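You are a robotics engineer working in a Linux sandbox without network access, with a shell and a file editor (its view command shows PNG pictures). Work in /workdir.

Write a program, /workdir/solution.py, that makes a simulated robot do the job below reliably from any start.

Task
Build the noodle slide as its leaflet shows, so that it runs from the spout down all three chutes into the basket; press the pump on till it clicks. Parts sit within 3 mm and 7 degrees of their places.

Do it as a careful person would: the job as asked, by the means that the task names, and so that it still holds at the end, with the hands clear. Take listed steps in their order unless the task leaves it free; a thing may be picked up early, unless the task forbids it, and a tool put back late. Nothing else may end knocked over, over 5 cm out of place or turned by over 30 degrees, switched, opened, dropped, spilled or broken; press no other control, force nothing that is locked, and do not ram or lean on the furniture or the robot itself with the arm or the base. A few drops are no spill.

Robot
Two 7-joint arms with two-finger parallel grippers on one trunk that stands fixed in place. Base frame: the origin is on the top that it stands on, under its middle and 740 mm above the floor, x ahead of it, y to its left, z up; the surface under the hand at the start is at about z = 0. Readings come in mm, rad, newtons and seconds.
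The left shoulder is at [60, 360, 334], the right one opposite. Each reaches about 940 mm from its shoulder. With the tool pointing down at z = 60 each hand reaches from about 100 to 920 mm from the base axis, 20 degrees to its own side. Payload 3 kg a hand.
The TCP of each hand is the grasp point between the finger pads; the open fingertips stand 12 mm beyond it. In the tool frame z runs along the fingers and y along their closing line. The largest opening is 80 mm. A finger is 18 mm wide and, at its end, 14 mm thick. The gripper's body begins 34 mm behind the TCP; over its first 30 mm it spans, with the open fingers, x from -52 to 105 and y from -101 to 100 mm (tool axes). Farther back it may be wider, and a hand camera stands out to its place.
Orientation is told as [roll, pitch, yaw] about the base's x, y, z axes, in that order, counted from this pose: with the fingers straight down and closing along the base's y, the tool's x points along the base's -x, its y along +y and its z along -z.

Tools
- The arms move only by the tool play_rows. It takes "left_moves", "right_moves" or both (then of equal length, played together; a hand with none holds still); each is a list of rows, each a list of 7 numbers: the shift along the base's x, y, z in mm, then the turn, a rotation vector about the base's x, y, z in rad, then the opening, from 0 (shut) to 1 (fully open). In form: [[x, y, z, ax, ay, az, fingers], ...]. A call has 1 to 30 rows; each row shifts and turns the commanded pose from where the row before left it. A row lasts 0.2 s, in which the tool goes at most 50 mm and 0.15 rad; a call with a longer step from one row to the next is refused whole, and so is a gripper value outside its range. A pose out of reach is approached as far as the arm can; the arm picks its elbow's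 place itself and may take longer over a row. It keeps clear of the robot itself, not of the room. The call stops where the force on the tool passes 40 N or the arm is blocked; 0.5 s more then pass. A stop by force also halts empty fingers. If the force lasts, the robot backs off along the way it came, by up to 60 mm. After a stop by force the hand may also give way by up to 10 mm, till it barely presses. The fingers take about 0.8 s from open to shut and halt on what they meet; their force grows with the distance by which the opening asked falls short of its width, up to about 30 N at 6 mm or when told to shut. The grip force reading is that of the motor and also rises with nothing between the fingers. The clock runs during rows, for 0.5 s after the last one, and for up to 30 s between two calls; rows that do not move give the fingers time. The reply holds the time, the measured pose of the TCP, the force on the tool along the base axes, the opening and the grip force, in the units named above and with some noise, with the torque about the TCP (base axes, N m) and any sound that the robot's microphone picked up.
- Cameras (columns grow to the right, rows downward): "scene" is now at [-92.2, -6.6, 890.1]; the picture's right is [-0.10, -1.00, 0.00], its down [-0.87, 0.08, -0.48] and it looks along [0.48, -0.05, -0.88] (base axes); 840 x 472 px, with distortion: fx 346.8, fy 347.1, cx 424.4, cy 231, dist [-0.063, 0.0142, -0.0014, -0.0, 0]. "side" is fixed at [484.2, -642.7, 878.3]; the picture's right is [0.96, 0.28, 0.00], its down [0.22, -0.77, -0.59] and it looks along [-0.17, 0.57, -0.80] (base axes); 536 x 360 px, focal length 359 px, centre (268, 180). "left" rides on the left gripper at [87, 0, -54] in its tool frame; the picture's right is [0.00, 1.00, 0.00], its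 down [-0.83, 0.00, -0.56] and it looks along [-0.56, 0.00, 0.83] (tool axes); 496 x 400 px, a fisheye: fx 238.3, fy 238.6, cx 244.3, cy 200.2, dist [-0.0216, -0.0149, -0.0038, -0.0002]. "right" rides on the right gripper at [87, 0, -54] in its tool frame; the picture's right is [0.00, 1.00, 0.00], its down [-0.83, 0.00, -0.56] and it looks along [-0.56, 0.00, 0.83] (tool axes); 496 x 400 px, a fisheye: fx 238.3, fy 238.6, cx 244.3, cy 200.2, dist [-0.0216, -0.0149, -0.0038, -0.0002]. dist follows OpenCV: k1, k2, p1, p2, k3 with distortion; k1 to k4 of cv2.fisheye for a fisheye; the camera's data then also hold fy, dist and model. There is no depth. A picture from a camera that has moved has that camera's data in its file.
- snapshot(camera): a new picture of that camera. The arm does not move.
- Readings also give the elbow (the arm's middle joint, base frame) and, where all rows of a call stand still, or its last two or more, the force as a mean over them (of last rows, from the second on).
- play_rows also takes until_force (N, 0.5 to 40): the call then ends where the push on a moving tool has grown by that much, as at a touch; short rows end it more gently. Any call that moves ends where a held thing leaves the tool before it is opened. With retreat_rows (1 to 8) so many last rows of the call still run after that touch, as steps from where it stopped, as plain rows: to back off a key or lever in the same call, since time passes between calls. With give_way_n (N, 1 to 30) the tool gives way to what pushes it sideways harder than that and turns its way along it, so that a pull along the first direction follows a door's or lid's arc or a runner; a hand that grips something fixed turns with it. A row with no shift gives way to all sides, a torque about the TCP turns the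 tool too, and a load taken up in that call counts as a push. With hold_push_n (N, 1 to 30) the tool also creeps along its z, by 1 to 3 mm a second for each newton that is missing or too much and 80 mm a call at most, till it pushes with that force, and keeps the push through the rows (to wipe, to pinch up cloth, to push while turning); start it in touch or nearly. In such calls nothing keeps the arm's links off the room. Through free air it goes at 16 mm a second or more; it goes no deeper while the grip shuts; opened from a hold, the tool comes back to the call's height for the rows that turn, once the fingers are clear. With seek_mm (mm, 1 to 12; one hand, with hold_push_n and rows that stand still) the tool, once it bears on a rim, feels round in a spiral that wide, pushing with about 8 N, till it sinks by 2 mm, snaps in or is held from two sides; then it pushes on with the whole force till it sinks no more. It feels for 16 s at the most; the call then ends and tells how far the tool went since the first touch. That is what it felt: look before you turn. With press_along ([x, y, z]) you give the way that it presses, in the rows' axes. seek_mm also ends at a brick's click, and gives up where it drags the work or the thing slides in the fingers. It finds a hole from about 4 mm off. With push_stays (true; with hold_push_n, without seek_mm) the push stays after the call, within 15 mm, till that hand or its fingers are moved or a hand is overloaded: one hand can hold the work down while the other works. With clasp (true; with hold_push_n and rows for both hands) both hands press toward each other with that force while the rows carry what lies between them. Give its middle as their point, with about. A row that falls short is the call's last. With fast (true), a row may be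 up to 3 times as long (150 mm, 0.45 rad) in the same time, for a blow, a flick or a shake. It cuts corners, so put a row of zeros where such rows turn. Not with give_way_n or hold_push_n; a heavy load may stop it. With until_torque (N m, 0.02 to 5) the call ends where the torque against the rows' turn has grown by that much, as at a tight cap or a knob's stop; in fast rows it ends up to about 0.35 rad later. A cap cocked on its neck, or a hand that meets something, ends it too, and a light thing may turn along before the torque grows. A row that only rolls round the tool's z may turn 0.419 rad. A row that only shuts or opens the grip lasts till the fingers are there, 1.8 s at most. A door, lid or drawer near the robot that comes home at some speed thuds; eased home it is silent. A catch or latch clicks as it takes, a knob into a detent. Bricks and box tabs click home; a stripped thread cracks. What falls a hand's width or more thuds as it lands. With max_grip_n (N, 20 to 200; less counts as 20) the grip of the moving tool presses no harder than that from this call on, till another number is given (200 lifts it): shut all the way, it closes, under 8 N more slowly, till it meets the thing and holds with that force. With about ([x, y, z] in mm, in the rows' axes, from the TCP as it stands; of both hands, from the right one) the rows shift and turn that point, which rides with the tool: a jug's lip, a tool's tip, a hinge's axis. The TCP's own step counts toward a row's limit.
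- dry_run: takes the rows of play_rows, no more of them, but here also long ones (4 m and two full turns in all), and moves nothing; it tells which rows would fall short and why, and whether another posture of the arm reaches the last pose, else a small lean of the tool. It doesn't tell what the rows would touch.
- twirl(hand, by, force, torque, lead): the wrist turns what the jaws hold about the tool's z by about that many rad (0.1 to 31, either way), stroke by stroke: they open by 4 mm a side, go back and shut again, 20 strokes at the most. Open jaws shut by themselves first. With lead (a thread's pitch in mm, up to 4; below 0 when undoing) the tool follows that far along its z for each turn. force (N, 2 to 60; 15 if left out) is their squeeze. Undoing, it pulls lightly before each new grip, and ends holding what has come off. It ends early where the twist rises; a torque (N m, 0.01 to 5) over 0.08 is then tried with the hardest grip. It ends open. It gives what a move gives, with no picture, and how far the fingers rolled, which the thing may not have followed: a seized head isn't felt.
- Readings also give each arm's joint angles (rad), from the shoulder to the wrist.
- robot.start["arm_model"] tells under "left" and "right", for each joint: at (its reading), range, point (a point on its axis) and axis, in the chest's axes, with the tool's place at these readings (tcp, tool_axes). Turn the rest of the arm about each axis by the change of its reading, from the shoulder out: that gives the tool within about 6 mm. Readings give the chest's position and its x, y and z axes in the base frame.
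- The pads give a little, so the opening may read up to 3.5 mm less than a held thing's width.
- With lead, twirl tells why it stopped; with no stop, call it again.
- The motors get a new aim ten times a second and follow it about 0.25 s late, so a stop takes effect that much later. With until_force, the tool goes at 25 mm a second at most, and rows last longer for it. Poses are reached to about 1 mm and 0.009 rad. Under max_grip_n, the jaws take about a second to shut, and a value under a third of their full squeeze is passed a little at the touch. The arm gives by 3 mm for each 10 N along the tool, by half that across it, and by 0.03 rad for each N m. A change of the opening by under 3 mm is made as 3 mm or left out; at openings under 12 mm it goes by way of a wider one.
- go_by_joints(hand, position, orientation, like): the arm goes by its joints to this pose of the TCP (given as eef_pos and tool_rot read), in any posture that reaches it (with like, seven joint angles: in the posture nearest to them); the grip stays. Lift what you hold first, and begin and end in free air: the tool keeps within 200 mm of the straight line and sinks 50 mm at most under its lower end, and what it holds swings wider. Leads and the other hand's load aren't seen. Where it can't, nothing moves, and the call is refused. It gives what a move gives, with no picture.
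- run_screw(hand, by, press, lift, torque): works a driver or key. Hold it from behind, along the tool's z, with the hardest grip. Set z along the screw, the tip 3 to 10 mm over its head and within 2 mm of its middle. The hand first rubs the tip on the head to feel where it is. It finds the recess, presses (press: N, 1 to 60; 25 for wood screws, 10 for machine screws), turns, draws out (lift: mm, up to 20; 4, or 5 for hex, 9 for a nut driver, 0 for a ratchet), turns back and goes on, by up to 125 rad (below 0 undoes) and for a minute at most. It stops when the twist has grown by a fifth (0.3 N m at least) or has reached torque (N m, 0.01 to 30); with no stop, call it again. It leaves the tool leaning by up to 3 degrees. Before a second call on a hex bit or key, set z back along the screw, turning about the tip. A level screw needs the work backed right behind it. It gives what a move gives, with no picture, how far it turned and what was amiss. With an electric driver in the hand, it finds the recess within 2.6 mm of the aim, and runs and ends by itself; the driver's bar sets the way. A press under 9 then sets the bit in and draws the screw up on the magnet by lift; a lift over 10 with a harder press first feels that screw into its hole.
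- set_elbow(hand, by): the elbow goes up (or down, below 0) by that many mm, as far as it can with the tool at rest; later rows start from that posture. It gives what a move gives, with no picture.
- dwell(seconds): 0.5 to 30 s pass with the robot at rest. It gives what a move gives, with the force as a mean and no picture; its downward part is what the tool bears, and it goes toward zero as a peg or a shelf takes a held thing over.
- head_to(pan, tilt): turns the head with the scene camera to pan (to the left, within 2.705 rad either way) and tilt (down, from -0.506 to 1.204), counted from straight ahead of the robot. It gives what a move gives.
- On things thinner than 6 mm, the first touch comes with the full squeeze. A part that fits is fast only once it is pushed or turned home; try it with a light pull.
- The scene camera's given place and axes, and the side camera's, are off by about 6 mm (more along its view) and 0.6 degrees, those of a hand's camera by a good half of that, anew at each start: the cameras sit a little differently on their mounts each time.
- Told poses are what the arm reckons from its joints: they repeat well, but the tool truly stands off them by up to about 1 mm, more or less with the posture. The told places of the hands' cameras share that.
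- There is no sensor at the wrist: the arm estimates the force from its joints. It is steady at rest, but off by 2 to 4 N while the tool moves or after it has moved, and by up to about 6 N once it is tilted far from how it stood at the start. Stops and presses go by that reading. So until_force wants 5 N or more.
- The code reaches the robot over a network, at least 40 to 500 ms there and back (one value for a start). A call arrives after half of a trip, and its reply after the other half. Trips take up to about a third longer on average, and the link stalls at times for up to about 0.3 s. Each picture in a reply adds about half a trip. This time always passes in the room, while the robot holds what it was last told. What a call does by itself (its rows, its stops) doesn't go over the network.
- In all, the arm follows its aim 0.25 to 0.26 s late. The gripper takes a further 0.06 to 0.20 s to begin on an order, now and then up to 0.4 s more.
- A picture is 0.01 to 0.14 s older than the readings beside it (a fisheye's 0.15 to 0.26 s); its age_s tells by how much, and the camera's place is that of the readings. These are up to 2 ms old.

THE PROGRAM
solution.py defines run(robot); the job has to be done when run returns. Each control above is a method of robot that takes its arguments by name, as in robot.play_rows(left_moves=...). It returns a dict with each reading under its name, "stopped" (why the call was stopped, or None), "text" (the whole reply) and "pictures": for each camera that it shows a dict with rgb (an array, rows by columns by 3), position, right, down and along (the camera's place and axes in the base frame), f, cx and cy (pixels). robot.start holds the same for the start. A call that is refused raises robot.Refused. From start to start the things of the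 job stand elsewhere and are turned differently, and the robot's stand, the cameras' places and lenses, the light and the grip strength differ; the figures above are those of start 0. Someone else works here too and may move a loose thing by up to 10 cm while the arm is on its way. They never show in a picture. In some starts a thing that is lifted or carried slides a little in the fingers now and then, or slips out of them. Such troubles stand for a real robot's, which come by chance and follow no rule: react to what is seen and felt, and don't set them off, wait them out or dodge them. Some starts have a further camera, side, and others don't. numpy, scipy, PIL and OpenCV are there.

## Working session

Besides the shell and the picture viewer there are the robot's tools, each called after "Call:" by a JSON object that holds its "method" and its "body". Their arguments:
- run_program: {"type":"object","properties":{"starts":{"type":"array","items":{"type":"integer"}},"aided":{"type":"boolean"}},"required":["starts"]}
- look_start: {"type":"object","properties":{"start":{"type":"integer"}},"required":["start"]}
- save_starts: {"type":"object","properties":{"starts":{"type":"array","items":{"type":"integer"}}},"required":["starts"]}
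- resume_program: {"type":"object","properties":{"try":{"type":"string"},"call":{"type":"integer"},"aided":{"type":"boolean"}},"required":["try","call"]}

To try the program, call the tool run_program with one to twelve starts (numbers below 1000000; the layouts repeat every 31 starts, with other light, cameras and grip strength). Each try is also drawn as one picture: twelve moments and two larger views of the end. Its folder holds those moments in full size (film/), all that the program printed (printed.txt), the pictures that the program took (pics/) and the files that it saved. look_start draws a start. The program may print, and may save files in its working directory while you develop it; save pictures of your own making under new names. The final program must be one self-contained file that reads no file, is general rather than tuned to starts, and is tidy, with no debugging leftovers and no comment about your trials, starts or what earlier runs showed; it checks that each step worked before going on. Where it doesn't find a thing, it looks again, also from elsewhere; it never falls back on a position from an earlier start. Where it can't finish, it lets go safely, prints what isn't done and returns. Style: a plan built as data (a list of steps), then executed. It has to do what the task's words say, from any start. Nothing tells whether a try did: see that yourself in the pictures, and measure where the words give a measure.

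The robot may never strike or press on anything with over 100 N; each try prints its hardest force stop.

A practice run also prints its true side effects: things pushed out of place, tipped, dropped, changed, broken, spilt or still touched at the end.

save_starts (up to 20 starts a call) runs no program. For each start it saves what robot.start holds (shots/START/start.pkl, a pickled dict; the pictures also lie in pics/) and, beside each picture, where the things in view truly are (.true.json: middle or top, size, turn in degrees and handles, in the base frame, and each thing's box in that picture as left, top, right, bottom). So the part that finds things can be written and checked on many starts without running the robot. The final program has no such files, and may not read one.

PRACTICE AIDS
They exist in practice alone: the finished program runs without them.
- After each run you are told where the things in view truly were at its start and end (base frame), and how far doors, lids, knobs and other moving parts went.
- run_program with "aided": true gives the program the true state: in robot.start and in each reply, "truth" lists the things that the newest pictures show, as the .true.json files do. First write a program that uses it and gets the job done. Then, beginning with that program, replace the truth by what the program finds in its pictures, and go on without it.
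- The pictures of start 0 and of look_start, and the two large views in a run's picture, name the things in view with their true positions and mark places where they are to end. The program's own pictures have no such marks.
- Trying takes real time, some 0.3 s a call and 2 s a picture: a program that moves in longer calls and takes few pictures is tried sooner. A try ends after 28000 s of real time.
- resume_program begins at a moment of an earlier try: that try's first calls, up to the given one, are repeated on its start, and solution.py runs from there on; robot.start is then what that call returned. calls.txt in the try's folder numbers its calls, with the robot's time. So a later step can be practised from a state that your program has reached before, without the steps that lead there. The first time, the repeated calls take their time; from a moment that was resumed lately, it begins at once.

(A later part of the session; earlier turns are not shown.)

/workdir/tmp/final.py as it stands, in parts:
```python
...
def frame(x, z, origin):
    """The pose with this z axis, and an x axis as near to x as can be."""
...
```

```bash
cd /workdir && sed -n 2110,2600p solution.py
```

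```text
        return Thing(replace(BASIN, mesh=Mesh(*sheets, spacing=3.5)), self.basin.pose)

    def follow_basin(self, views):
        """Follows the basin, and what is built on it, to where the views show it close by. Tells whether they do."""
        slide, others, tried = self.slide(), self.things(self.basin, *self.built), []
        for x, y in ((0, 0), (7, 0), (-7, 0), (0, 7), (0, -7)):
            guess = upright(*place_of(slide.pose)[:2] + [x, y], 0, yaw_of(slide.pose))
            seen = fit_near(slide.kind, guess, views, others, (5, 3, 2, 2), [20, 20, 0.7, 0.15, 0.15, 10])
            tried.append((edge_support(seen, views, others) * (0.87 if x or y else 1.0), seen.pose))
        score, pose = max(tried, key=lambda entry: entry[0])
        if score > CONVINCING:
            self.move_basin(pose)
        return score > CONVINCING

    def sight_basin(self, view):
        if not self.follow_basin([view]):
            raise Trouble("the basin is not where it was")

    def sight_loose(self, part, view):
        """Checks that a loose part is still where it was, and adds the view to those of it."""
        others = self.things(part)
        seen = fit_near(part.kind, part.pose, [view], others, (6, 4, 3, 2), [1, 1, 1, 3, 3, 3])
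        found_again = any(np.linalg.norm(part.middle - place) < 2 for place in self.doubted)
        score = 1.4 * edge_support(seen, [view], others) if found_again else likeness(seen, [view], others, LENIENT)
        aside = np.cross(seen.middle - part.middle, unit(part.middle - view.eye))
        if score < CONVINCING or np.linalg.norm(aside) > 2.5:
            self.strays.append(part)
            self.doubted.append(part.middle)
            self.surprises.append(view)
            raise Trouble(f"the {part.kind.name} is not where it was")
        part.views = [view, *part.views[:5]]
        self.refine(part, part.views)

    def is_held(self):
        hand, least = self.hold.hand, max(1.0, self.hold.grasp.width / 3)
        return self.rig.asked[hand] == 0 and self.rig.width(hand) > least

    def sight_held(self, *views):
        """Finds how the part now sits in the fingers. Tells whether it is seen there."""
        hold, tool = self.hold, self.rig.tool(self.hold.hand)
        part, others = hold.part, self.things(hold.part)
        part.pose = tool @ inv(hold.grasp.tool)
        pads, tried = tool @ shift(0, 0, PAD_MIDDLE), []
        for odds, enough, slips in SLIPS:
            for sunk, along, swing in slips:
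                guess = raised(pads @ shift(along) @ spin(np.radians(swing)) @ inv(pads) @ part.pose, -sunk)
                seen = fit_near(part.kind, guess, views, others, (8, 6, 4, 3), [1.5, 1, 1.5, 3, 3, 3], pads)
                if part.kind.keyed:
                    settle_peg(seen, views, others)
                seen = fit_near(part.kind, seen.pose, views, others, (2, 2), [1.5, 1, 1.5, 3, 3, 3], pads)
                tried.append((odds * likeness(seen, views, others, LENIENT), seen.pose))
            score, pose = max(tried, key=lambda entry: entry[0])
            if score > enough and (len(tried) > 1 or gap_between(pose, part.pose)[0] < 2):
                break
        if score > CONVINCING:
            part.pose, hold.grasp = pose, replace(hold.grasp, tool=inv(pose) @ tool)
        return score > CONVINCING

    def sight_placed(self, part, seat, view):
        """Finds a part that stands free over its seat, at any height on the peg. Tells whether it is seen there."""
        others = self.things(part)
        tried = [fit_near(part.kind, raised(seat, height), [view], others, (5, 4, 3, 2, 2), [0.5, 0.5, 3, 1, 1, 3])
                 for height in (0, 4, 8, 12)]
        scores = [likeness(seen, [view], others, LENIENT) for seen in tried]
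        score, part.pose = max(scores), tried[np.argmax(scores)].pose
        return score > CONVINCING


# ---------------------------------------------------------------------------
# Taking, passing and fitting parts
# ---------------------------------------------------------------------------

TWISTS = (0, 0, 7, -7, 14, -14)             # degrees to try where a socket does not go onto its peg
EASINGS = ((1.5, 5), (3.0, 9))              # mm down and mm of play in the fingers to try there
NARROWLY, WIDELY = (4, 12), (35, 20)        # mm and degrees around a pose that went wrong
PUSHES = (12, 18, 25, 32, 39, 40)           # newtons to try till a part clicks


class Builder:
    def __init__(self, shop):
        self.shop, self.rig = shop, shop.rig
        self.surveyed = self.inspected = False

    def travel(self, hand, goal, q):
        if not self.shop.travel(hand, goal, q):
            raise Trouble(f"the {hand} hand finds no clear way")

    def back_off(self, hand, grasp):
        """Opens the fingers and draws the hand back along them."""
        self.rig.fingers(hand, max(grasp.opening, self.rig.width(hand) + 4 * (self.rig.asked[hand] == 0)))
        self.rig.slide(hand, backed(self.rig.tool(hand), STAND_OFF), 10)

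    # Taking

    def planners(self, step):
        """Efforts and planners, from the plainest way to get on with the step to the last resort."""
        shop, seats, lodged = self.shop, self.shop.seats(step), self.shop.lodged()
        parts = sorted((part for part in lodged or shop.loose if part.kind is step.kind),
                       key=lambda part: (tilt_of(part.pose) // 10, np.linalg.norm(part.middle - shop.basin.middle)))
        yield from itertools.product(EFFORTS, [Planner(shop, part, part.pose, seats) for part in parts])
        by_a_stop = [Planner(shop, part, part.pose, shop.spots(part, part.pose), seats) for part in parts]
        yield from itertools.product(ASIDE, by_a_stop)
        stuck = lodged or parts
        for part in stuck + [other for part in stuck[:1] for other in shop.neighbours(part)]:
            clearing = Planner(shop, part, part.pose, shop.spots(part, part.pose), clearing=True)
            yield from ((effort, clearing) for effort in ANYHOW)

    def choose(self, step):
        """The planner of the part that is to be taken next, and how to take it."""
        for effort, planner in self.planners(step):
            pick = planner.best_pick(effort)
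            if pick:
                return planner, pick
        self.shop.strays += [part for part in self.shop.lodged() or self.shop.loose if part.kind is step.kind]
        raise Trouble(f"no {step.kind.name} is to be {'seen' if self.shop.missing(step.kind) else 'got at'}")

    def grip(self, hand, part, grasp):
        """Goes in from the stand-off and shuts the fingers on the part, less deep if one comes down on a board."""
        rig, tool = self.rig, part.pose @ grasp.tool
        rig.slide(hand, backed(tool, STAND_OFF - 10))
        way = [backed(tool, d) for d in (*range(55, 10, -5), *range(10, -1, -2), 0)]
        stopped, short = rig.play(hand, way, until_force=10)["stopped"], gap_between(rig.tool(hand), tool)[0]
        tips = apply(rig.tool(hand), box_corners(hand_boxes(grasp.opening)))[:, 2].min()
        on_board = stopped and short < 10 and tips < FLOOR + 3
        if on_board:
            rig.slide(hand, raised(rig.tool(hand), 1))
        if on_board or (not stopped and short < 4):
            rig.fingers(hand, 0)
        if rig.asked[hand] or abs(rig.width(hand) - grasp.width + 1) > 3.5 + grasp.rough * grasp.width / 5:
            self.shop.failed.append((tool, NARROWLY))
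            self.shop.strays += [part] * (part in self.shop.loose)
            self.back_off(hand, grasp)
            raise Trouble(f"the fingers did not get hold of the {part.kind.name}")
        return replace(grasp, tool=inv(part.pose) @ rig.tool(hand))

    def approach(self, part, pick):
        """Brings the hand to the stand-off, and has a close look. Tells whether the pick is still good."""
        shop, hand, before = self.shop, pick.hand, part.pose
        shop.rest(OTHER[hand])
        self.rig.fingers(hand, pick.grasp.opening)
        shop.failed.append((before @ pick.grasp.tool, WIDELY))
        self.travel(hand, backed(before @ pick.grasp.tool, STAND_OFF), pick.q)
        shop.failed.pop()
        if part in shop.loose:
            shop.sight_loose(part, self.rig.look(hand))
        else:
            shop.sight_basin(self.rig.look(hand))
        planned, pick.grasp = before @ pick.grasp.tool, kept_still(part.kind, pick.grasp, before, part.pose)
        distance, angle = gap_between(planned, part.pose @ pick.grasp.tool)
        return distance < 5 and angle < 10 and (not part.kind.top or abs(wrap(yaw_of(inv(before) @ part.pose), 90)) < 6)

    def take(self, step):
        for _ in range(3):
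            planner, pick = self.choose(step)
            part, hand = planner.part, pick.hand
            if self.approach(part, pick):
                grasp = self.grip(hand, part, pick.grasp)
                self.shop.remove(part)
                self.shop.hold = Hold(hand, part, grasp, part.pose, part.kind.hides_socket, planner.clearing)
                self.rig.slide(hand, raised(self.rig.tool(hand), LIFT), 5, until_force=15)
                return self.check_hold()
        raise Trouble(f"the {part.kind.name} is not seen clearly")

    def check_hold(self):
        hold = self.shop.hold
        if not self.shop.is_held():
            raise Trouble(f"the {hold.part.kind.name} has slipped out of the fingers")
        view = self.rig.look(hold.hand)
        if not self.shop.sight_held(view):
            raise Unsure(f"the {hold.part.kind.name} is not in the fingers as it should be")
        return view

    # Carrying

    def hand_over(self, plan):
        shop, rig, hold = self.shop, self.rig, self.shop.hold
        giver, taker, part, given = hold.hand, plan.taker.hand, hold.part, hold.grasp
        self.travel(giver, plan.meeting @ given.tool, plan.giver_q)
        rig.fingers(taker, plan.taker.grasp.opening)
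        waiting = backed(plan.meeting @ plan.taker.grasp.tool, STAND_OFF)
        postures = [plan.taker.q, *(q for _, q in shop.room(taker).postures(waiting, plan.taker.grasp.opening))]
        if not any(shop.travel(taker, waiting, q) for q in postures):
            shop.failed.append((plan.meeting, NARROWLY))
            raise Unsure(f"the {taker} hand finds no clear way to the {giver} one")
        before = rig.tool(giver) @ inv(given.tool)
        if not (shop.is_held() and shop.sight_held(rig.look(giver), rig.look(taker))):
            raise Unsure(f"the {part.kind.name} is not in the fingers as it should be")
        grasp = kept_still(part.kind, plan.taker.grasp, before, part.pose)
        if gap_between(part.pose @ grasp.tool, plan.meeting @ plan.taker.grasp.tool)[1] > 6 or np.linalg.norm(
                part.middle - apply(before, part.kind.mesh.middle)) > 3:
            shop.withdraw(taker)
            return
        hold.grasp, hold.hand = self.grip(taker, part, grasp), taker
        hold.doubtful = part.kind.hides_socket
        self.back_off(giver, given)
        shop.withdraw(giver)
        self.check_hold()

    def examine(self):
        """Shows the held part's foot to the other hand's camera, to learn how it sits and how its socket is turned."""
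        shop, hold = self.shop, self.shop.hold
        hand, viewer, side, part = hold.hand, OTHER[hold.hand], SIDE[hold.hand], hold.part
        for x, lean in ((430, 30), (360, 15), (480, 40)):
            room, stance = shop.room(hand), shop.stance(hand)
            shown = shift(x, np.clip(shop.middle, -100, 100) + 60 * side, 330) @ turn(X, -lean * side)
            tools = [shown @ turn(Z, yaw) @ hold.grasp.tool for yaw in range(0, 360, 45)]
            options = [(cost, tool, q) for tool in tools
                       for cost, q in room.postures(tool, stance.opening, stance.q)[:1]]
            if any(shop.travel(hand, tool, q) for _, tool, q in sorted(options, key=lambda entry: entry[0])):
                views = shop.look_at(viewer, place_of(shown), 150, 65 * side, -25)
                seen = views and shop.is_held() and shop.sight_held(self.rig.look(hand), *views)
                shop.withdraw(viewer)
                socket_seen = seen and settle_peg(Thing(part.kind, part.pose), views, []) > CONVINCING
                if socket_seen or not part.kind.hides_socket:
                    break
                self.check_hold()
        hold.doubtful = False

    def bring(self, seats, efforts=EFFORTS, goal=(), precise=False):
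        """Gets the held part over one of the seats. Tells which, or None if it finds no way."""
        shop, hold = self.shop, self.shop.hold
        shop.rest(OTHER[hold.hand])
        for _ in range(6):
            planner = Planner(shop, hold.part, hold.part.pose, seats, goal, clearing=not precise)
            plan = planner.onward(shop.stance(hold.hand), hold.grasp, efforts)
            if plan is None:
                break
            if isinstance(plan, HandOver):
                self.hand_over(plan)
            elif precise and hold.doubtful:
                self.examine()
            else:
                self.travel(hold.hand, raised(plan.seat @ hold.grasp.tool, HOVER), plan.q)
                return plan.seat
        return None

    # Setting down

    def nearest_seat(self, step, pose):
        return min(self.shop.seats(step), key=lambda seat: gap_between(seat, pose)[1])

    def lower(self, seat):
        """Lets the held part down till it bears. Tells how high over the seat that is."""
        hold, rig = self.shop.hold, self.rig
        hand, tool = hold.hand, seat @ hold.grasp.tool
        above = raised(tool, PEG_LENGTH + 3)
        if rig.slide(hand, above, 8, until_force=15):
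            raise Trouble(f"the {hold.part.kind.name} did not get over its place")
        rig.settle(hand, above)
        rig.slide(hand, raised(rig.tool(hand), -PEG_LENGTH - 4), 1.5, until_force=7)
        return rig.tool(hand)[2, 3] - tool[2, 3]

    def slacken(self, seat):
        """Lets a part that sticks at its peg's tip find its way down between eased fingers. Tells whether it does."""
        shop, rig, hold = self.shop, self.rig, self.shop.hold
        hand, stuck = hold.hand, rig.tool(hold.hand)
        for depth, play in EASINGS:
            rig.slide(hand, raised(stuck, -depth), 1.5)
            rig.fingers(hand, hold.grasp.width + play)
            rig.slide(hand, raised(stuck, -depth - 1.5), 1.5)
            seen = shop.sight_placed(hold.part, seat, rig.look(hand))
            if seen and hold.part.pose[2, 3] - seat[2, 3] < 6:
                return True
        rig.slide(hand, stuck, 3)
        rig.fingers(hand, 0)
        return False

    def slip_on(self, step, seat):
        """Sets the part on its peg."""
        shop, rig, hold = self.shop, self.rig, self.shop.hold
        hand, part = hold.hand, hold.part
        for attempt, twist in enumerate(TWISTS if part.kind.keyed else TWISTS[:2]):
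            shop.sight_basin(self.check_hold())
            seat = self.nearest_seat(step, seat)
            if gap_between(seat, part.pose)[1] > 30 or tilt_of(part.pose) > 8:
                raise Unsure(f"the {part.kind.name} has slid in the fingers")
            height = self.lower(seat @ turn(Z, twist))
            on_the_bevel = height < PEG_LENGTH + (2.5 if attempt > 1 or hold.troubles else 0.2)
            if height < 3 or (on_the_bevel and self.slacken(seat @ turn(Z, twist))):
                return seat
            rig.slide(hand, raised(rig.tool(hand), HOVER - PEG_LENGTH), 4)
        raise Unsure(f"the {part.kind.name} does not go onto its peg")

    def leave(self, step, seat):
        """Lets go, and checks that the part is in its place."""
        shop, hold = self.shop, self.shop.hold
        part, shop.hold = hold.part, None
        self.back_off(hold.hand, hold.grasp)
        part.pose, part.views = seat, [self.rig.look(hold.hand)]
        shop.loose.append(part)
        shop.follow_basin(part.views)
        seat = self.nearest_seat(step, seat)
        if not shop.sight_placed(part, seat, *part.views) or part.pose[2, 3] - seat[2, 3] > 4:
            shop.strays.append(part)
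            raise Trouble(f"the {part.kind.name} is not in its place")
        self.enter(step, part, seat)

    def enter(self, step, part, seat):
        """Books a loose part as built."""
        shop = self.shop
        shop.loose.remove(part)
        shop.stacks[step.site].append(part)
        square = yaw_of(shop.basin.pose)
        yaw = square + wrap(yaw_of(part.pose) - square, 90 if part.kind.top else 360)
        part.pose, part.views = upright(*place_of(part.pose)[:2], seat[2, 3], yaw), []

    def put_aside(self, goal=()):
        """Sets the held part down on a free spot, if possible one from where it can be got to the goal."""
        shop, rig, hold = self.shop, self.rig, self.shop.hold
        spots = shop.spots(hold.part, hold.source)
        spot = self.bring(spots, ASIDE, goal) if goal else None
        for retreat in (None, shop.climb, shop.withdraw):
            if spot is None and retreat:
                retreat(hold.hand)
            if spot is None:
                spot = self.bring(spots, ASIDE)
        if spot is None:
            spot = self.bring([*spots, hold.source])
        hand, tool = hold.hand, rig.tool(hold.hand)
        rig.slide(hand, raised(tool, 20 - tool[2, 3] if spot is None else -HOVER - 12), 3, until_force=7)
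        shop.hold, hold.part.pose = None, rig.tool(hand) @ inv(hold.grasp.tool)
        self.back_off(hand, hold.grasp)
        if shop.room(hand).is_clear(replace(shop.stance(hand), opening=MAX_OPENING), [rig.tool(hand)], TIGHT):
            rig.fingers(hand, MAX_OPENING)
        shop.leads.append(hold.part)
        shop.look_again(hold.part.middle)

    # The kinds of step

    def survey(self, _):
        self.shop.survey()
        self.surveyed = True

    def fit(self, step):
        shop, self.inspected = self.shop, False
        for part, seat in itertools.product(shop.loose, shop.seats(step)):
            if part.kind is step.kind and is_at(part, seat):
                return self.enter(step, part, seat)
        if not shop.hold:
            self.take(step)
        if shop.hold.in_the_way or shop.hold.troubles > 3 or shop.hold.part.kind is not step.kind:
            return self.put_aside()
        seat = self.bring(shop.seats(step), precise=True)
        if seat is None:
            return self.put_aside(shop.seats(step))
        return self.leave(step, self.slip_on(step, seat))

    def press(self, step):
        """Presses on the part's peg with shut fingers, harder each time, till it clicks."""
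        shop, rig = self.shop, self.rig
        part = shop.stacks[step.site][step.level]
        above = raised(part.pose, part.kind.top + PEG_LENGTH + 30)
        options = []
        for hand in SIDE:
            room, stance = shop.room(hand, other=shop.resting(OTHER[hand])), shop.stance(hand)
            for tool in (above @ turn(Z, yaw) @ FINGERS_DOWN for yaw in range(0, 360, 30)):
                if room.is_clear(stance, [tool], TIGHT):
                    options += [(cost, hand, tool, q) for cost, q in room.postures(tool, stance.opening, stance.q)[:1]]
        if not options:
            raise Trouble(f"no hand gets to the {part.kind.name}")
        _, hand, above, q = min(options, key=lambda entry: entry[0])
        shop.rest(OTHER[hand])
        self.travel(hand, above, q)
        rig.fingers(hand, 0)
        rig.settle(hand, above)
        for push in PUSHES:
            if not part.clicked:
                heard = len(rig.sounds)
                rig.slide(hand, raised(above, -42), 3 if push == PUSHES[-1] else 1.5, until_force=push)
                part.clicked = clicks(rig.sounds[heard:])
        rig.slide(hand, raised(above, 30), 10)
        rig.fingers(hand, MAX_OPENING)
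        if not part.clicked:
            raise Trouble(f"the {part.kind.name} has not clicked")

    def inspect(self, _):
        """Looks the whole slide over, so that what has come off it is fitted again."""
        self.shop.floor = FLOOR
        self.shop.take_stock(self.shop.look_into(self.shop.basin.middle))
        self.inspected = True

    def is_done(self, step):
        if step.site is None:
            return self.surveyed if step.action == "survey" else self.inspected
        parts = self.shop.stacks[step.site][step.level:]
        return bool(parts) and (step.action == "fit" or parts[0].clicked)

    def recover(self, trouble):
        """Gets the hands clear after some trouble, and finds out how things now stand."""
        shop, rig, hold = self.shop, self.rig, self.shop.hold
        place = place_of(rig.tool(hold.hand if hold else rig.last_moved))
        if hold and not shop.is_held():
            shop.hold = None
            rig.call("dwell", seconds=3)
        if gap_between(*map(rig.tool, SIDE))[0] < 250:
            shop.withdraw(shop.free_hands[0])
        if shop.hold:
            hold.troubles, hold.doubtful = hold.troubles + 1, True
            if isinstance(trouble, Unsure) and hold.troubles < 3:
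                return
            shop.withdraw(hold.hand)
            place = shop.basin.middle
        shop.look_again(place)


def clicks(sounds):
    return any(word in sound for sound in sounds for word in ("snap", "click"))


# ---------------------------------------------------------------------------
# The job, in the leaflet's order
# ---------------------------------------------------------------------------

@dataclass(frozen=True)
class Step:
    action: str                             # the builder's method that does it
    kind: Kind = None
    site: str = None
    level: int = 0                          # how many parts are under it
    headings: tuple = (0, 90, 180, 270)     # degrees from the basin's x axis that it may face

    def __str__(self):
        return f"{self.action} {self.kind.name} ({self.site})" if self.kind else self.action


PLAN = [
    Step("survey"),
    Step("fit", DISH, "red post"),
    Step("fit", BASKET, "ring"),
    Step("fit", PUMP, "black post"),
    Step("press", PUMP, "black post"),
    Step("fit", JOINT, "first green post"),
    Step("fit", CHUTE, "first green post", 1, (180,)),
    Step("fit", JOINT, "second green post"),
    Step("fit", JOINT, "second green post", 1),
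    Step("fit", CHUTE, "second green post", 2, (-90,)),
    Step("fit", JOINT, "third green post"),
    Step("fit", JOINT, "third green post", 1),
    Step("fit", JOINT, "third green post", 2),
    Step("fit", CHUTE, "third green post", 3, (0,)),
    Step("fit", RISER, "black post", 1),
    Step("fit", SPOUT, "black post", 2, (0,)),
    Step("inspect"),
]
MOST_TRIES = 40         # at any one step, recoveries included


def carry_out(builder):
    """Does the first step that is not done, for as long as there is one. Returns the steps that are left."""
    tries, trouble = collections.Counter(), None
    while (left := [step for step in PLAN if not builder.is_done(step)]) and tries[left[0]] < MOST_TRIES:
        step = left[0]
        tries[step] += 1
        try:
            if trouble and builder.surveyed:
                builder.recover(trouble)
            else:
                getattr(builder, step.action)(step)
            trouble = None
        except Exception as new:    # an unforeseen fault, too, must not end the program with a part in the hand
            print(f"{step}: {new}")
            trouble = new
    return left


def clear_hands(builder):
    """Sets down what is still held, and takes both hands away."""
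    shop = builder.shop
    for _ in range(3):
        try:
            if shop.hold and shop.is_held():
                builder.put_aside()
            for hand in SIDE:
                shop.rest(hand)
                builder.rig.fingers(hand, MAX_OPENING)
            return
        except Trouble as trouble:
            print(f"clear the hands: {trouble}")


def run(robot):
    builder = Builder(Shop(Rig(robot)))
    left = carry_out(builder)
    clear_hands(builder)
    print("Not done: " + ", ".join(map(str, left)) if left else "The slide is built.")
```

```bash
cd /workdir && md5sum solution.py && cp solution.py tmp/final_047.py && rm -rf src_047 && cp -r src src_047 && grep -c "DEV" solution.py; grep -n "open(\|truth\|pickle" solution.py
```

```text
cab067114ebe0088b0694a0eb26c8a12  solution.py
0
```

Call:
{"method": "run_program", "body": {"starts": [245,246,247,248,249,250,251,252]}}

```text
start 245: the program ran to its end; ended at 996 s after 424 calls; force stops 0; side effects: none; picture: runs/047_start245/film.png
truly, at the start (base frame, mm): noodle slide basin middle [373.0, 175.0, 25.0], turned -91.0 degrees; bamboo joint middle [207.0, -85.0, 36.0], turned -154.0 degrees; bamboo chute middle [194.0, 575.0, 32.0], turned -106.0 degrees; bamboo joint middle [210.0, -238.0, 36.0], turned 58.0 degrees; bamboo joint middle [162.0, -178.0, 15.0], turned -84.0 degrees; bamboo chute middle [322.0, 424.0, 32.0], turned -92.0 degrees; bamboo joint middle [371.0, -6.0, 36.0], turned -34.0 degrees; bamboo joint middle [274.0, -213.0, 36.0], turned 96.0 degrees; bamboo joint middle [272.0, -143.0, 36.0], turned -157.0 degrees; bamboo chute middle [466.0, 486.0, 32.0], turned -26.0 degrees; noodle basket middle [509.0, -81.0, 33.0], turned 175.0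 degrees; spring onion dish middle [258.0, -16.0, 25.0], turned 100.0 degrees; riser pipe middle [465.0, -205.0, 85.0], turned -90.0 degrees; water spout middle [298.0, 629.0, 26.0], turned 107.0 degrees; water pump middle [408.0, -225.0, 28.0], turned -69.0 degrees; noodle slide leaflet middle [660.0, 191.0, 133.0], turned -89.0 degrees
truly, at the end (base frame, mm): noodle slide basin middle [373.0, 175.0, 25.0], turned -91.0 degrees; bamboo joint middle [389.0, 85.0, 64.0], turned 179.0 degrees; bamboo chute middle [444.0, 173.0, 186.0], turned -90.0 degrees; bamboo joint middle [443.0, 172.0, 106.0], turned 89.0 degrees; bamboo joint middle [443.0, 172.0, 148.0], turned 179.0 degrees; bamboo chute middle [302.0, 138.0, 102.0], turned 89.0 degrees; bamboo joint middle [303.0, 139.0, 64.0], turned -1.0 degrees; bamboo joint middle [443.0, 171.0, 64.0], turned 179.0 degrees; bamboo joint middle [389.0, 85.0, 106.0], turned 178.0 degrees; bamboo chute middle [390.0, 85.0, 144.0], turned 178.0 degrees; noodle basket middle [313.0, 252.0, 29.0], turned -162.0 degrees; spring onion dish middle [382.0, 205.0, 53.0], turned 89.0 degrees; riser pipe middle [445.0, 282.0, 158.0], turned -93.0 degrees; water spout middle [444.0, 264.0, 239.0], turned -93.0 degrees; water pump middle [445.0, 282.0, 66.0], turned -2.0 degrees
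fit pump (black post): the pump is not where it was
fit joint (second green post): the joint is not where it was
The slide is built.

start 246: the program ran to its end; ended at 860 s after 394 calls; force stops 0; side effects: none; picture: runs/047_start246/film.png
truly, at the start (base frame, mm): noodle slide basin middle [375.0, 86.0, 25.0], turned -92.0 degrees; bamboo joint middle [221.0, -290.0, 36.0], turned 169.0 degrees; bamboo chute middle [216.0, 514.0, 25.0], turned 51.0 degrees; bamboo joint middle [314.0, -326.0, 36.0], turned 68.0 degrees; bamboo joint middle [481.0, -217.0, 36.0], turned -104.0 degrees; bamboo chute middle [326.0, 397.0, 32.0], turned -89.0 degrees; bamboo joint middle [438.0, -127.0, 36.0], turned 164.0 degrees; bamboo joint middle [348.0, -159.0, 36.0], turned -86.0 degrees; bamboo joint middle [245.0, -210.0, 36.0], turned -14.0 degrees; bamboo chute middle [461.0, 371.0, 32.0], turned -93.0 degrees; noodle basket middle [189.0, -134.0, 33.0], turned -75.0 degrees; spring onion dish middle [352.0, -234.0, 25.0], turned 100.0 degrees; riser pipe middle [464.0, -301.0, 85.0], turned -85.0 degrees; water spout middle [379.0, 352.0, 26.0], turned -77.0 degrees; water pump middle [427.0, -240.0, 28.0], turned 146.0 degrees; noodle slide leaflet middle [642.0, 33.0, 133.0], turned -86.0 degrees
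truly, at the end (base frame, mm): noodle slide basin middle [375.0, 86.0, 25.0], turned -92.0 degrees; bamboo joint middle [445.0, 81.0, 106.0], turned 178.0 degrees; bamboo chute middle [445.0, 82.0, 186.0], turned -90.0 degrees; bamboo joint middle [445.0, 81.0, 148.0], turned 179.0 degrees; bamboo joint middle [389.0, -4.0, 106.0], turned -91.0 degrees; bamboo chute middle [390.0, -4.0, 144.0], turned 179.0 degrees; bamboo joint middle [303.0, 50.0, 64.0], turned 178.0 degrees; bamboo joint middle [390.0, -4.0, 64.0], turned -92.0 degrees; bamboo joint middle [445.0, 81.0, 64.0], turned -2.0 degrees; bamboo chute middle [303.0, 49.0, 102.0], turned 88.0 degrees; noodle basket middle [315.0, 164.0, 29.0], turned -76.0 degrees; spring onion dish middle [383.0, 116.0, 53.0], turned 178.0 degrees; riser pipe middle [448.0, 192.0, 158.0], turned -3.0 degrees; water spout middle [447.0, 174.0, 239.0], turned -93.0 degrees; water pump middle [448.0, 192.0, 66.0], turned -92.0 degrees
fit pump (black post): the pump is not where it was
The slide is built.

start 247: the program ran to its end; ended at 949 s after 426 calls; force stops 1, the hardest at 40 N; side effects: none; picture: runs/047_start247/film.png
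truly, at the start (base frame, mm): noodle slide basin middle [374.0, -28.0, 25.0], turned -90.0 degrees; bamboo joint middle [270.0, -427.0, 36.0], turned 166.0 degrees; bamboo chute middle [190.0, 157.0, 32.0], turned -177.0 degrees; bamboo joint middle [208.0, -159.0, 15.0], turned 175.0 degrees; bamboo joint middle [199.0, -392.0, 36.0], turned -127.0 degrees; bamboo chute middle [359.0, 256.0, 32.0], turned -90.0 degrees; bamboo joint middle [206.0, -450.0, 36.0], turned 160.0 degrees; bamboo joint middle [369.0, -262.0, 36.0], turned 63.0 degrees; bamboo joint middle [220.0, -322.0, 36.0], turned -60.0 degrees; bamboo chute middle [435.0, 268.0, 32.0], turned -87.0 degrees; noodle basket middle [444.0, -257.0, 33.0], turned -93.0 degrees; spring onion dish middle [522.0, -380.0, 17.0], turned 3.0 degrees; riser pipe middle [445.0, -427.0, 85.0], turned -93.0 degrees; water spout middle [430.0, 425.0, 26.0], turned 2.0 degrees; water pump middle [376.0, -402.0, 28.0], turned 154.0 degrees; noodle slide leaflet middle [641.0, 54.0, 133.0], turned -82.0 degrees
truly, at the end (base frame, mm): noodle slide basin middle [374.0, -28.0, 25.0], turned -90.0 degrees; bamboo joint middle [444.0, -30.0, 64.0], turned -90.0 degrees; bamboo chute middle [304.0, -66.0, 102.0], turned 90.0 degrees; bamboo joint middle [444.0, -30.0, 148.0], turned -90.0 degrees; bamboo joint middle [391.0, -117.0, 106.0], turned -179.0 degrees; bamboo chute middle [392.0, -117.0, 144.0], turned -179.0 degrees; bamboo joint middle [444.0, -31.0, 106.0], turned -90.0 degrees; bamboo joint middle [304.0, -65.0, 64.0], turned 90.0 degrees; bamboo joint middle [391.0, -118.0, 64.0], turned -90.0 degrees; bamboo chute middle [444.0, -29.0, 186.0], turned -91.0 degrees; noodle basket middle [313.0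, 49.0, 29.0], turned -73.0 degrees; spring onion dish middle [382.0, 2.0, 53.0], turned 90.0 degrees; riser pipe middle [444.0, 80.0, 158.0], turned -88.0 degrees; water spout middle [445.0, 62.0, 239.0], turned -88.0 degrees; water pump middle [444.0, 80.0, 66.0], turned 0.0 degrees
fit pump (black post): the pump is not where it was
The slide is built.

start 248: the program ran to its end; ended at 931 s after 438 calls; force stops 0; side effects: none; picture: runs/047_start248/film.png
truly, at the start (base frame, mm): noodle slide basin middle [367.0, -2.0, 25.0], turned -85.0 degrees; bamboo joint middle [414.0, -419.0, 36.0], turned -106.0 degrees; bamboo chute middle [559.0, 322.0, 17.0], turned 73.0 degrees; bamboo joint middle [274.0, -307.0, 36.0], turned 21.0 degrees; bamboo joint middle [183.0, -354.0, 28.0], turned 161.0 degrees; bamboo chute middle [364.0, 299.0, 32.0], turned -85.0 degrees; bamboo joint middle [464.0, -335.0, 36.0], turned -18.0 degrees; bamboo joint middle [163.0, -421.0, 15.0], turned 101.0 degrees; bamboo joint middle [356.0, -342.0, 36.0], turned -159.0 degrees; bamboo chute middle [445.0, 293.0, 32.0], turned -83.0 degrees; noodle basket middle [477.0, -216.0, 33.0], turned -14.0 degrees; spring onion dish middle [368.0, -280.0, 25.0], turned 90.0 degrees; riser pipe middle [465.0, -405.0, 85.0], turned -90.0 degrees; water spout middle [384.0, 432.0, 27.0], turned 4.0 degrees; water pump middle [328.0, -416.0, 28.0], turned 172.0 degrees; noodle slide leaflet middle [656.0, -16.0, 133.0], turned -93.0 degrees
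truly, at the end (base frame, mm): noodle slide basin middle [367.0, -2.0, 25.0], turned -85.0 degrees; bamboo joint middle [437.0, 2.0, 64.0], turned 95.0 degrees; bamboo chute middle [437.0, 3.0, 186.0], turned -85.0 degrees; bamboo joint middle [301.0, -46.0, 64.0], turned 6.0 degrees; bamboo joint middle [437.0, 2.0, 106.0], turned 5.0 degrees; bamboo chute middle [301.0, -47.0, 102.0], turned 96.0 degrees; bamboo joint middle [393.0, -90.0, 106.0], turned 96.0 degrees; bamboo joint middle [438.0, 2.0, 148.0], turned -175.0 degrees; bamboo joint middle [393.0, -90.0, 64.0], turned -175.0 degrees; bamboo chute middle [393.0, -90.0, 144.0], turned -174.0 degrees; noodle basket middle [299.0, 67.0, 29.0], turned 48.0 degrees; spring onion dish middle [372.0, 28.0, 53.0], turned 95.0 degrees; riser pipe middle [427.0, 111.0, 158.0], turned 6.0 degrees; water spout middle [429.0, 93.0, 239.0], turned -84.0 degrees; water pump middle [427.0, 112.0, 66.0], turned 5.0 degrees
fit pump (black post): the pump is not where it was
fit pump (black post): the left hand finds no clear way to the right one
The slide is built.

start 249: the program ran to its end; ended at 1299 s after 510 calls; force stops 0; side effects: none; picture: runs/047_start249/film.png
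truly, at the start (base frame, mm): noodle slide basin middle [388.0, 103.0, 25.0], turned -91.0 degrees; bamboo joint middle [264.0, -99.0, 36.0], turned -99.0 degrees; bamboo chute middle [219.0, 359.0, 32.0], turned 57.0 degrees; bamboo joint middle [240.0, -195.0, 36.0], turned -90.0 degrees; bamboo joint middle [171.0, -51.0, 15.0], turned 47.0 degrees; bamboo chute middle [375.0, 358.0, 32.0], turned -69.0 degrees; bamboo joint middle [442.0, -57.0, 27.0], turned 176.0 degrees; bamboo joint middle [393.0, -156.0, 36.0], turned 131.0 degrees; bamboo joint middle [214.0, -346.0, 36.0], turned -168.0 degrees; bamboo chute middle [455.0, 366.0, 32.0], turned -90.0 degrees; noodle basket middle [523.0, -188.0, 31.0], turned -61.0 degrees; spring onion dish middle [304.0, -308.0, 25.0], turned 109.0 degrees; riser pipe middle [465.0, -305.0, 85.0], turned -90.0 degrees; water spout middle [297.0, 507.0, 26.0], turned -166.0 degrees; water pump middle [382.0, -263.0, 28.0], turned -155.0 degrees; noodle slide leaflet middle [644.0, 122.0, 133.0], turned -86.0 degrees
truly, at the end (base frame, mm): noodle slide basin middle [388.0, 103.0, 25.0], turned -91.0 degrees; bamboo joint middle [318.0, 66.0, 64.0], turned -91.0 degrees; bamboo chute middle [458.0, 101.0, 186.0], turned -90.0 degrees; bamboo joint middle [405.0, 13.0, 106.0], turned -91.0 degrees; bamboo joint middle [459.0, 100.0, 148.0], turned 0.0 degrees; bamboo chute middle [318.0, 65.0, 102.0], turned 91.0 degrees; bamboo joint middle [459.0, 100.0, 106.0], turned 179.0 degrees; bamboo joint middle [405.0, 13.0, 64.0], turned 89.0 degrees; bamboo joint middle [459.0, 100.0, 64.0], turned -91.0 degrees; bamboo chute middle [405.0, 12.0, 144.0], turned 179.0 degrees; noodle basket middle [328.0, 180.0, 29.0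], turned 132.0 degrees; spring onion dish middle [397.0, 133.0, 53.0], turned 179.0 degrees; riser pipe middle [460.0, 210.0, 158.0], turned 0.0 degrees; water spout middle [460.0, 192.0, 239.0], turned -90.0 degrees; water pump middle [460.0, 210.0, 66.0], turned 179.0 degrees
fit pump (black post): the pump is not where it was
fit pump (black post): the pump has slipped out of the fingers
fit joint (third green post): the joint has slipped out of the fingers
fit chute (third green post): the left hand was stopped in row 10 (left hand): the held thing left the tool; the commanded pose is now the measured one
The slide is built.

start 250: the program ran to its end; ended at 769 s after 360 calls; force stops 0; side effects: none; picture: runs/047_start250/film.png
truly, at the start (base frame, mm): noodle slide basin middle [357.0, 196.0, 25.0], turned -84.0 degrees; bamboo joint middle [202.0, 13.0, 36.0], turned -95.0 degrees; bamboo chute middle [194.0, 520.0, 32.0], turned 7.0 degrees; bamboo joint middle [358.0, -18.0, 36.0], turned -20.0 degrees; bamboo joint middle [385.0, -86.0, 36.0], turned -72.0 degrees; bamboo chute middle [344.0, 471.0, 32.0], turned -88.0 degrees; bamboo joint middle [210.0, -42.0, 36.0], turned -5.0 degrees; bamboo joint middle [317.0, -74.0, 36.0], turned -117.0 degrees; bamboo joint middle [301.0, -4.0, 36.0], turned -154.0 degrees; bamboo chute middle [466.0, 496.0, 32.0], turned -177.0 degrees; noodle basket middle [492.0, -91.0, 33.0], turned 169.0 degrees; spring onion dish middle [399.0, -183.0, 25.0], turned 14.0 degrees; riser pipe middle [465.0, -205.0, 85.0], turned -90.0 degrees; water spout middle [296.0, 622.0, 26.0], turned 114.0 degrees; water pump middle [299.0, -263.0, 25.0], turned -49.0 degrees; bamboo joint board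 middle [355.0, -115.0, 11.0], turned -90.0 degrees
truly, at the end (base frame, mm): noodle slide basin middle [357.0, 196.0, 25.0], turned -84.0 degrees; bamboo joint middle [384.0, 108.0, 106.0], turned -84.0 degrees; bamboo chute middle [427.0, 202.0, 186.0], turned -85.0 degrees; bamboo joint middle [384.0, 108.0, 64.0], turned -84.0 degrees; bamboo joint middle [427.0, 200.0, 148.0], turned -85.0 degrees; bamboo chute middle [292.0, 151.0, 102.0], turned 96.0 degrees; bamboo joint middle [427.0, 200.0, 106.0], turned 95.0 degrees; bamboo joint middle [428.0, 200.0, 64.0], turned 6.0 degrees; bamboo joint middle [292.0, 151.0, 64.0], turned -174.0 degrees; bamboo chute middle [385.0, 108.0, 144.0], turned -175.0 degrees; noodle basket middle [288.0, 266.0, 29.0], turned -115.0 degrees; spring onion dish middle [362.0, 226.0, 53.0], turned 96.0 degrees; riser pipe middle [416.0, 310.0, 158.0], turned -84.0 degrees; water spout middle [418.0, 293.0, 239.0], turned -84.0 degrees; water pump middle [416.0, 310.0, 66.0], turned -84.0 degrees
The slide is built.

start 251: the program ran to its end; ended at 1204 s after 511 calls; force stops 0; side effects: none; picture: runs/047_start251/film.png
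truly, at the start (base frame, mm): noodle slide basin middle [355.0, -10.0, 25.0], turned -90.0 degrees; bamboo joint middle [242.0, -273.0, 36.0], turned -143.0 degrees; bamboo chute middle [213.0, 215.0, 32.0], turned 140.0 degrees; bamboo joint middle [322.0, -428.0, 36.0], turned 26.0 degrees; bamboo joint middle [316.0, -243.0, 36.0], turned 34.0 degrees; bamboo chute middle [355.0, 266.0, 32.0], turned -90.0 degrees; bamboo joint middle [553.0, -290.0, 15.0], turned -86.0 degrees; bamboo joint middle [402.0, -419.0, 36.0], turned -74.0 degrees; bamboo joint middle [551.0, -415.0, 15.0], turned 88.0 degrees; bamboo chute middle [502.0, 256.0, 32.0], turned 169.0 degrees; noodle basket middle [422.0, -208.0, 33.0], turned 102.0 degrees; spring onion dish middle [426.0, -311.0, 25.0], turned 115.0 degrees; riser pipe middle [465.0, -405.0, 85.0], turned -90.0 degrees; water spout middle [285.0, 466.0, 10.0], turned 30.0 degrees; water pump middle [256.0, -427.0, 28.0], turned -117.0 degrees; noodle slide leaflet middle [633.0, -24.0, 133.0], turned -92.0 degrees
truly, at the end (base frame, mm): noodle slide basin middle [355.0, -10.0, 25.0], turned -90.0 degrees; bamboo joint middle [373.0, -100.0, 64.0], turned -180.0 degrees; bamboo chute middle [285.0, -48.0, 102.0], turned 90.0 degrees; bamboo joint middle [425.0, -12.0, 64.0], turned 89.0 degrees; bamboo joint middle [285.0, -47.0, 64.0], turned 90.0 degrees; bamboo chute middle [373.0, -101.0, 144.0], turned -180.0 degrees; bamboo joint middle [425.0, -12.0, 106.0], turned 89.0 degrees; bamboo joint middle [372.0, -100.0, 106.0], turned 90.0 degrees; bamboo joint middle [425.0, -12.0, 148.0], turned -180.0 degrees; bamboo chute middle [425.0, -12.0, 186.0], turned -89.0 degrees; noodle basket middle [294.0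, 65.0, 29.0], turned 161.0 degrees; spring onion dish middle [363.0, 20.0, 53.0], turned 179.0 degrees; riser pipe middle [425.0, 98.0, 158.0], turned -1.0 degrees; water spout middle [425.0, 80.0, 239.0], turned -91.0 degrees; water pump middle [425.0, 98.0, 66.0], turned 0.0 degrees
fit pump (black post): the pump is not where it was
fit spout (black post): the spout does not go onto its peg
The slide is built.

start 252: the program ran to its end; ended at 1491 s after 541 calls; force stops 1, the hardest at 40 N; side effects: none; picture: runs/047_start252/film.png
truly, at the start (base frame, mm): noodle slide basin middle [355.0, 190.0, 25.0], turned -90.0 degrees; bamboo joint middle [224.0, -67.0, 36.0], turned 94.0 degrees; bamboo chute middle [523.0, 559.0, 24.0], turned -90.0 degrees; bamboo joint middle [230.0, -141.0, 36.0], turned 93.0 degrees; bamboo joint middle [457.0, -148.0, 36.0], turned -101.0 degrees; bamboo chute middle [331.0, 594.0, 32.0], turned 99.0 degrees; bamboo joint middle [273.0, -218.0, 36.0], turned 94.0 degrees; bamboo joint middle [343.0, 36.0, 32.0], turned 69.0 degrees; bamboo joint middle [146.0, -208.0, 15.0], turned -89.0 degrees; bamboo chute middle [423.0, 569.0, 32.0], turned 101.0 degrees; noodle basket middle [455.0, -35.0, 33.0], turned -90.0 degrees; spring onion dish middle [395.0, -130.0, 25.0], turned -90.0 degrees; riser pipe middle [465.0, -205.0, 85.0], turned -90.0 degrees; water pump middle [281.0, -92.0, 28.0], turned 158.0 degrees; noodle slide leaflet middle [644.0, 218.0, 133.0], turned -86.0 degrees; chute board middle [350.0, 495.0, 11.0], turned -88.0 degrees
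truly, at the end (base frame, mm): noodle slide basin middle [355.0, 190.0, 25.0], turned -90.0 degrees; bamboo joint middle [285.0, 152.0, 64.0], turned 90.0 degrees; bamboo chute middle [374.0, 100.0, 144.0], turned -180.0 degrees; bamboo joint middle [373.0, 100.0, 106.0], turned 90.0 degrees; bamboo joint middle [373.0, 100.0, 64.0], turned -180.0 degrees; bamboo chute middle [285.0, 151.0, 102.0], turned 90.0 degrees; bamboo joint middle [426.0, 188.0, 148.0], turned -179.0 degrees; bamboo joint middle [425.0, 188.0, 106.0], turned -90.0 degrees; bamboo joint middle [425.0, 188.0, 64.0], turned -90.0 degrees; bamboo chute middle [425.0, 189.0, 186.0], turned -89.0 degrees; noodle basket middle [293.0, 266.0, 29.0], turned -19.0 degrees; spring onion dish middle [363.0, 220.0, 53.0], turned -90.0 degrees; riser pipe middle [425.0, 298.0, 158.0], turned 1.0 degrees; water spout middle [426.0, 280.0, 239.0], turned -89.0 degrees; water pump middle [425.0, 298.0, 66.0], turned 90.0 degrees
fit pump (black post): the pump is not where it was
fit joint (first green post): the joint is not where it was
fit chute (first green post): the chute has slipped out of the fingers
fit joint (third green post): the left hand was stopped in row 11 (left hand): the held thing left the tool; the commanded pose is now the measured one
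fit joint (third green post): the fingers did not get hold of the joint
The slide is built.
```

```bash
cd /workdir && ls runs/047_start245 runs/047_start245/film && grep -l "truly" -r runs/047_start245 --include=*.txt --include=*.json | head; ls *.py | xargs grep -l "at the end" | head
```

```text
runs/047_start245:
calls.txt
film
film.png
pics
printed.txt
solution.py

runs/047_start245/film:
00_0s.png
01_35s.png
02_60s.png
03_95s.png
04_177s.png
05_248s.png
06_320s.png
07_447s.png
08_615s.png
09_804s.png
10_892s.png
11_996s.png
solution.py
v10.py
y8.py
```

View /workdir/runs/047_start252/film.png

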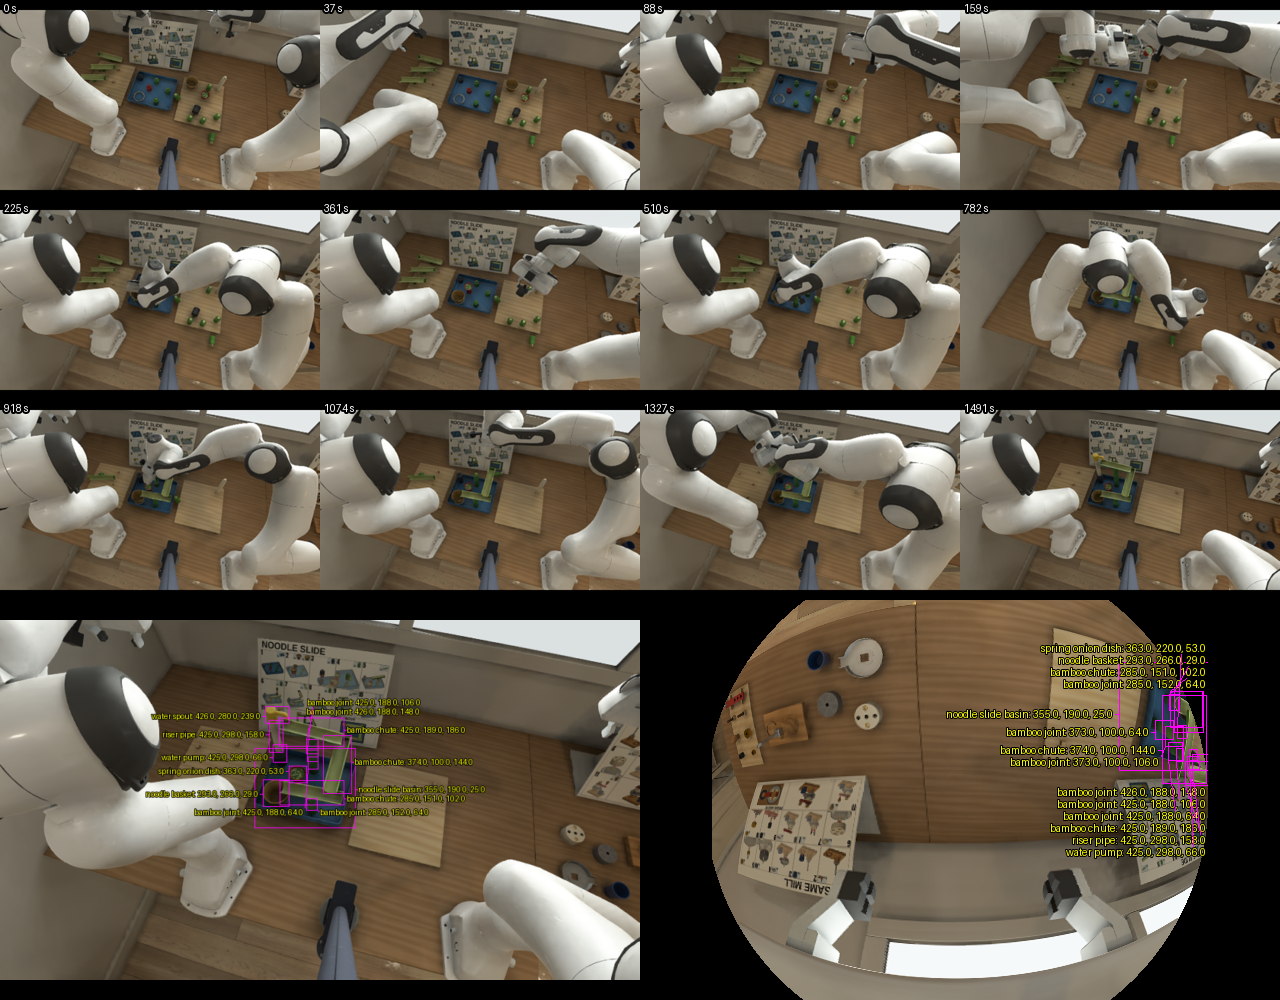

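```bash
cd /workdir && cat > chk.py <<'EOF'
"""Measures reported end poses against the places in the basin's frame. Rows: basin; then kind x y z yaw."""
import sys, numpy as np
P = {"b": (-108, 70), "r": (-30, 8), "1": (37.5, -70), "2": (90, 17.5), "3": (2.5, 70), "o": (-76, -62)}
# kind: [(x, y, z, heading or None, period)]
T = {"j": [(*P["1"], 64, 0, 90), (*P["2"], 64, 0, 90), (*P["2"], 106, 0, 90), (*P["3"], 64, 0, 90), (*P["3"], 106, 0, 90), (*P["3"], 148, 0, 90)],
     "c": [(P["1"][0] + .9, P["1"][1], 102, 180, 360), (P["2"][0], P["2"][1] + .9, 144, -90, 360), (P["3"][0] - .9, P["3"][1], 186, 0, 360)],
     "b": [(*P["o"], 29, None, 0)], "d": [(*P["r"], 53, 0, 90)], "r": [(*P["b"], 158, 0, 90)],
     "s": [(P["b"][0] + 17.5, P["b"][1], 239, 0, 360)], "p": [(*P["b"], 66, 0, 90)]}
for line in open(sys.argv[1]):
    name, basin, *rows = [r.split() for r in line.split(";")]
    bx, by, ba = map(float, basin); a = np.radians(ba); used = set(); wd = wa = (0, "")
    for k, *v in rows:
        x, y, z, yaw = map(float, v)
        p = np.array([np.cos(a) * (x - bx) + np.sin(a) * (y - by), -np.sin(a) * (x - bx) + np.cos(a) * (y - by), z])
        i = int(np.argmin([np.linalg.norm(p - t[:3]) for t in T[k]])); t = T[k][i]; used.add((k, i))
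        wd = max(wd, (round(float(np.linalg.norm(p - t[:3])), 1), k))
        if t[3] is not None: wa = max(wa, (abs((yaw - ba - t[3] + t[4] / 2) % t[4] - t[4] / 2), k))
    print(name[0], "places filled", len(used), "of 14; worst mm", wd, "worst deg", wa)
EOF
cat > tmp/e47.txt <<'EOF'
245;373 175 -91;j 389 85 64 179;c 444 173 186 -90;j 443 172 106 89;j 443 172 148 179;c 302 138 102 89;j 303 139 64 -1;j 443 171 64 179;j 389 85 106 178;c 390 85 144 178;b 313 252 29 -162;d 382 205 53 89;r 445 282 158 -93;s 444 264 239 -93;p 445 282 66 -2
246;375 86 -92;j 445 81 106 178;c 445 82 186 -90;j 445 81 148 179;j 389 -4 106 -91;c 390 -4 144 179;j 303 50 64 178;j 390 -4 64 -92;j 445 81 64 -2;c 303 49 102 88;b 315 164 29 -76;d 383 116 53 178;r 448 192 158 -3;s 447 174 239 -93;p 448 192 66 -92
247;374 -28 -90;j 444 -30 64 -90;c 304 -66 102 90;j 444 -30 148 -90;j 391 -117 106 -179;c 392 -117 144 -179;j 444 -31 106 -90;j 304 -65 64 90;j 391 -118 64 -90;c 444 -29 186 -91;b 313 49 29 -73;d 382 2 53 90;r 444 80 158 -88;s 445 62 239 -88;p 444 80 66 0
248;367 -2 -85;j 437 2 64 95;c 437 3 186 -85;j 301 -46 64 6;j 437 2 106 5;c 301 -47 102 96;j 393 -90 106 96;j 438 2 148 -175;j 393 -90 64 -175;c 393 -90 144 -174;b 299 67 29 48;d 372 28 53 95;r 427 111 158 6;s 429 93 239 -84;p 427 112 66 5
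249;388 103 -91;j 318 66 64 -91;c 458 101 186 -90;j 405 13 106 -91;j 459 100 148 0;c 318 65 102 91;j 459 100 106 179;j 405 13 64 89;j 459 100 64 -91;c 405 12 144 179;b 328 180 29 132;d 397 133 53 179;r 460 210 158 0;s 460 192 239 -90;p 460 210 66 179
250;357 196 -84;j 384 108 106 -84;c 427 202 186 -85;j 384 108 64 -84;j 427 200 148 -85;c 292 151 102 96;j 427 200 106 95;j 428 200 64 6;j 292 151 64 -174;c 385 108 144 -175;b 288 266 29 -115;d 362 226 53 96;r 416 310 158 -84;s 418 293 239 -84;p 416 310 66 -84
251;355 -10 -90;j 373 -100 64 -180;c 285 -48 102 90;j 425 -12 64 89;j 285 -47 64 90;c 373 -101 144 -180;j 425 -12 106 89;j 372 -100 106 90;j 425 -12 148 -180;c 425 -12 186 -89;b 294 65 29 161;d 363 20 53 179;r 425 98 158 -1;s 425 80 239 -91;p 425 98 66 0
252;355 190 -90;j 285 152 64 90;c 374 100 144 -180;j 373 100 106 90;j 373 100 64 -180;c 285 151 102 90;j 426 188 148 -179;j 425 188 106 -90;j 425 188 64 -90;c 425 189 186 -89;b 293 266 29 -19;d 363 220 53 -90;r 425 298 158 1;s 426 280 239 -89;p 425 298 66 90
EOF
python chk.py tmp/e47.txt; for s in 247 252; do grep -n -i "force\b.*40\|stopped" runs/047_start$s/calls.txt | cut -c1-220 | tail -4; done; head -3 runs/047_start247/calls.txt | cut -c1-200
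```

```text
245 places filled 14 of 14; worst mm (1.3, 'c') worst deg (2.0, 's')
246 places filled 14 of 14; worst mm (1.3, 'c') worst deg (2.0, 'c')
247 places filled 14 of 14; worst mm (1.4, 'b') worst deg (2.0, 's')
248 places filled 14 of 14; worst mm (1.4, 'b') worst deg (1.0, 's')
249 places filled 14 of 14; worst mm (1.3, 'j') worst deg (2.0, 'c')
250 places filled 14 of 14; worst mm (1.4, 'j') worst deg (1.0, 'j')
251 places filled 14 of 14; worst mm (1.4, 'b') worst deg (1.0, 's')
252 places filled 14 of 14; worst mm (1.1, 's') worst deg (1.0, 's')
1 1.0 s play_rows
2 3.5 s go_by_joints
3 5.6 s play_rows
```

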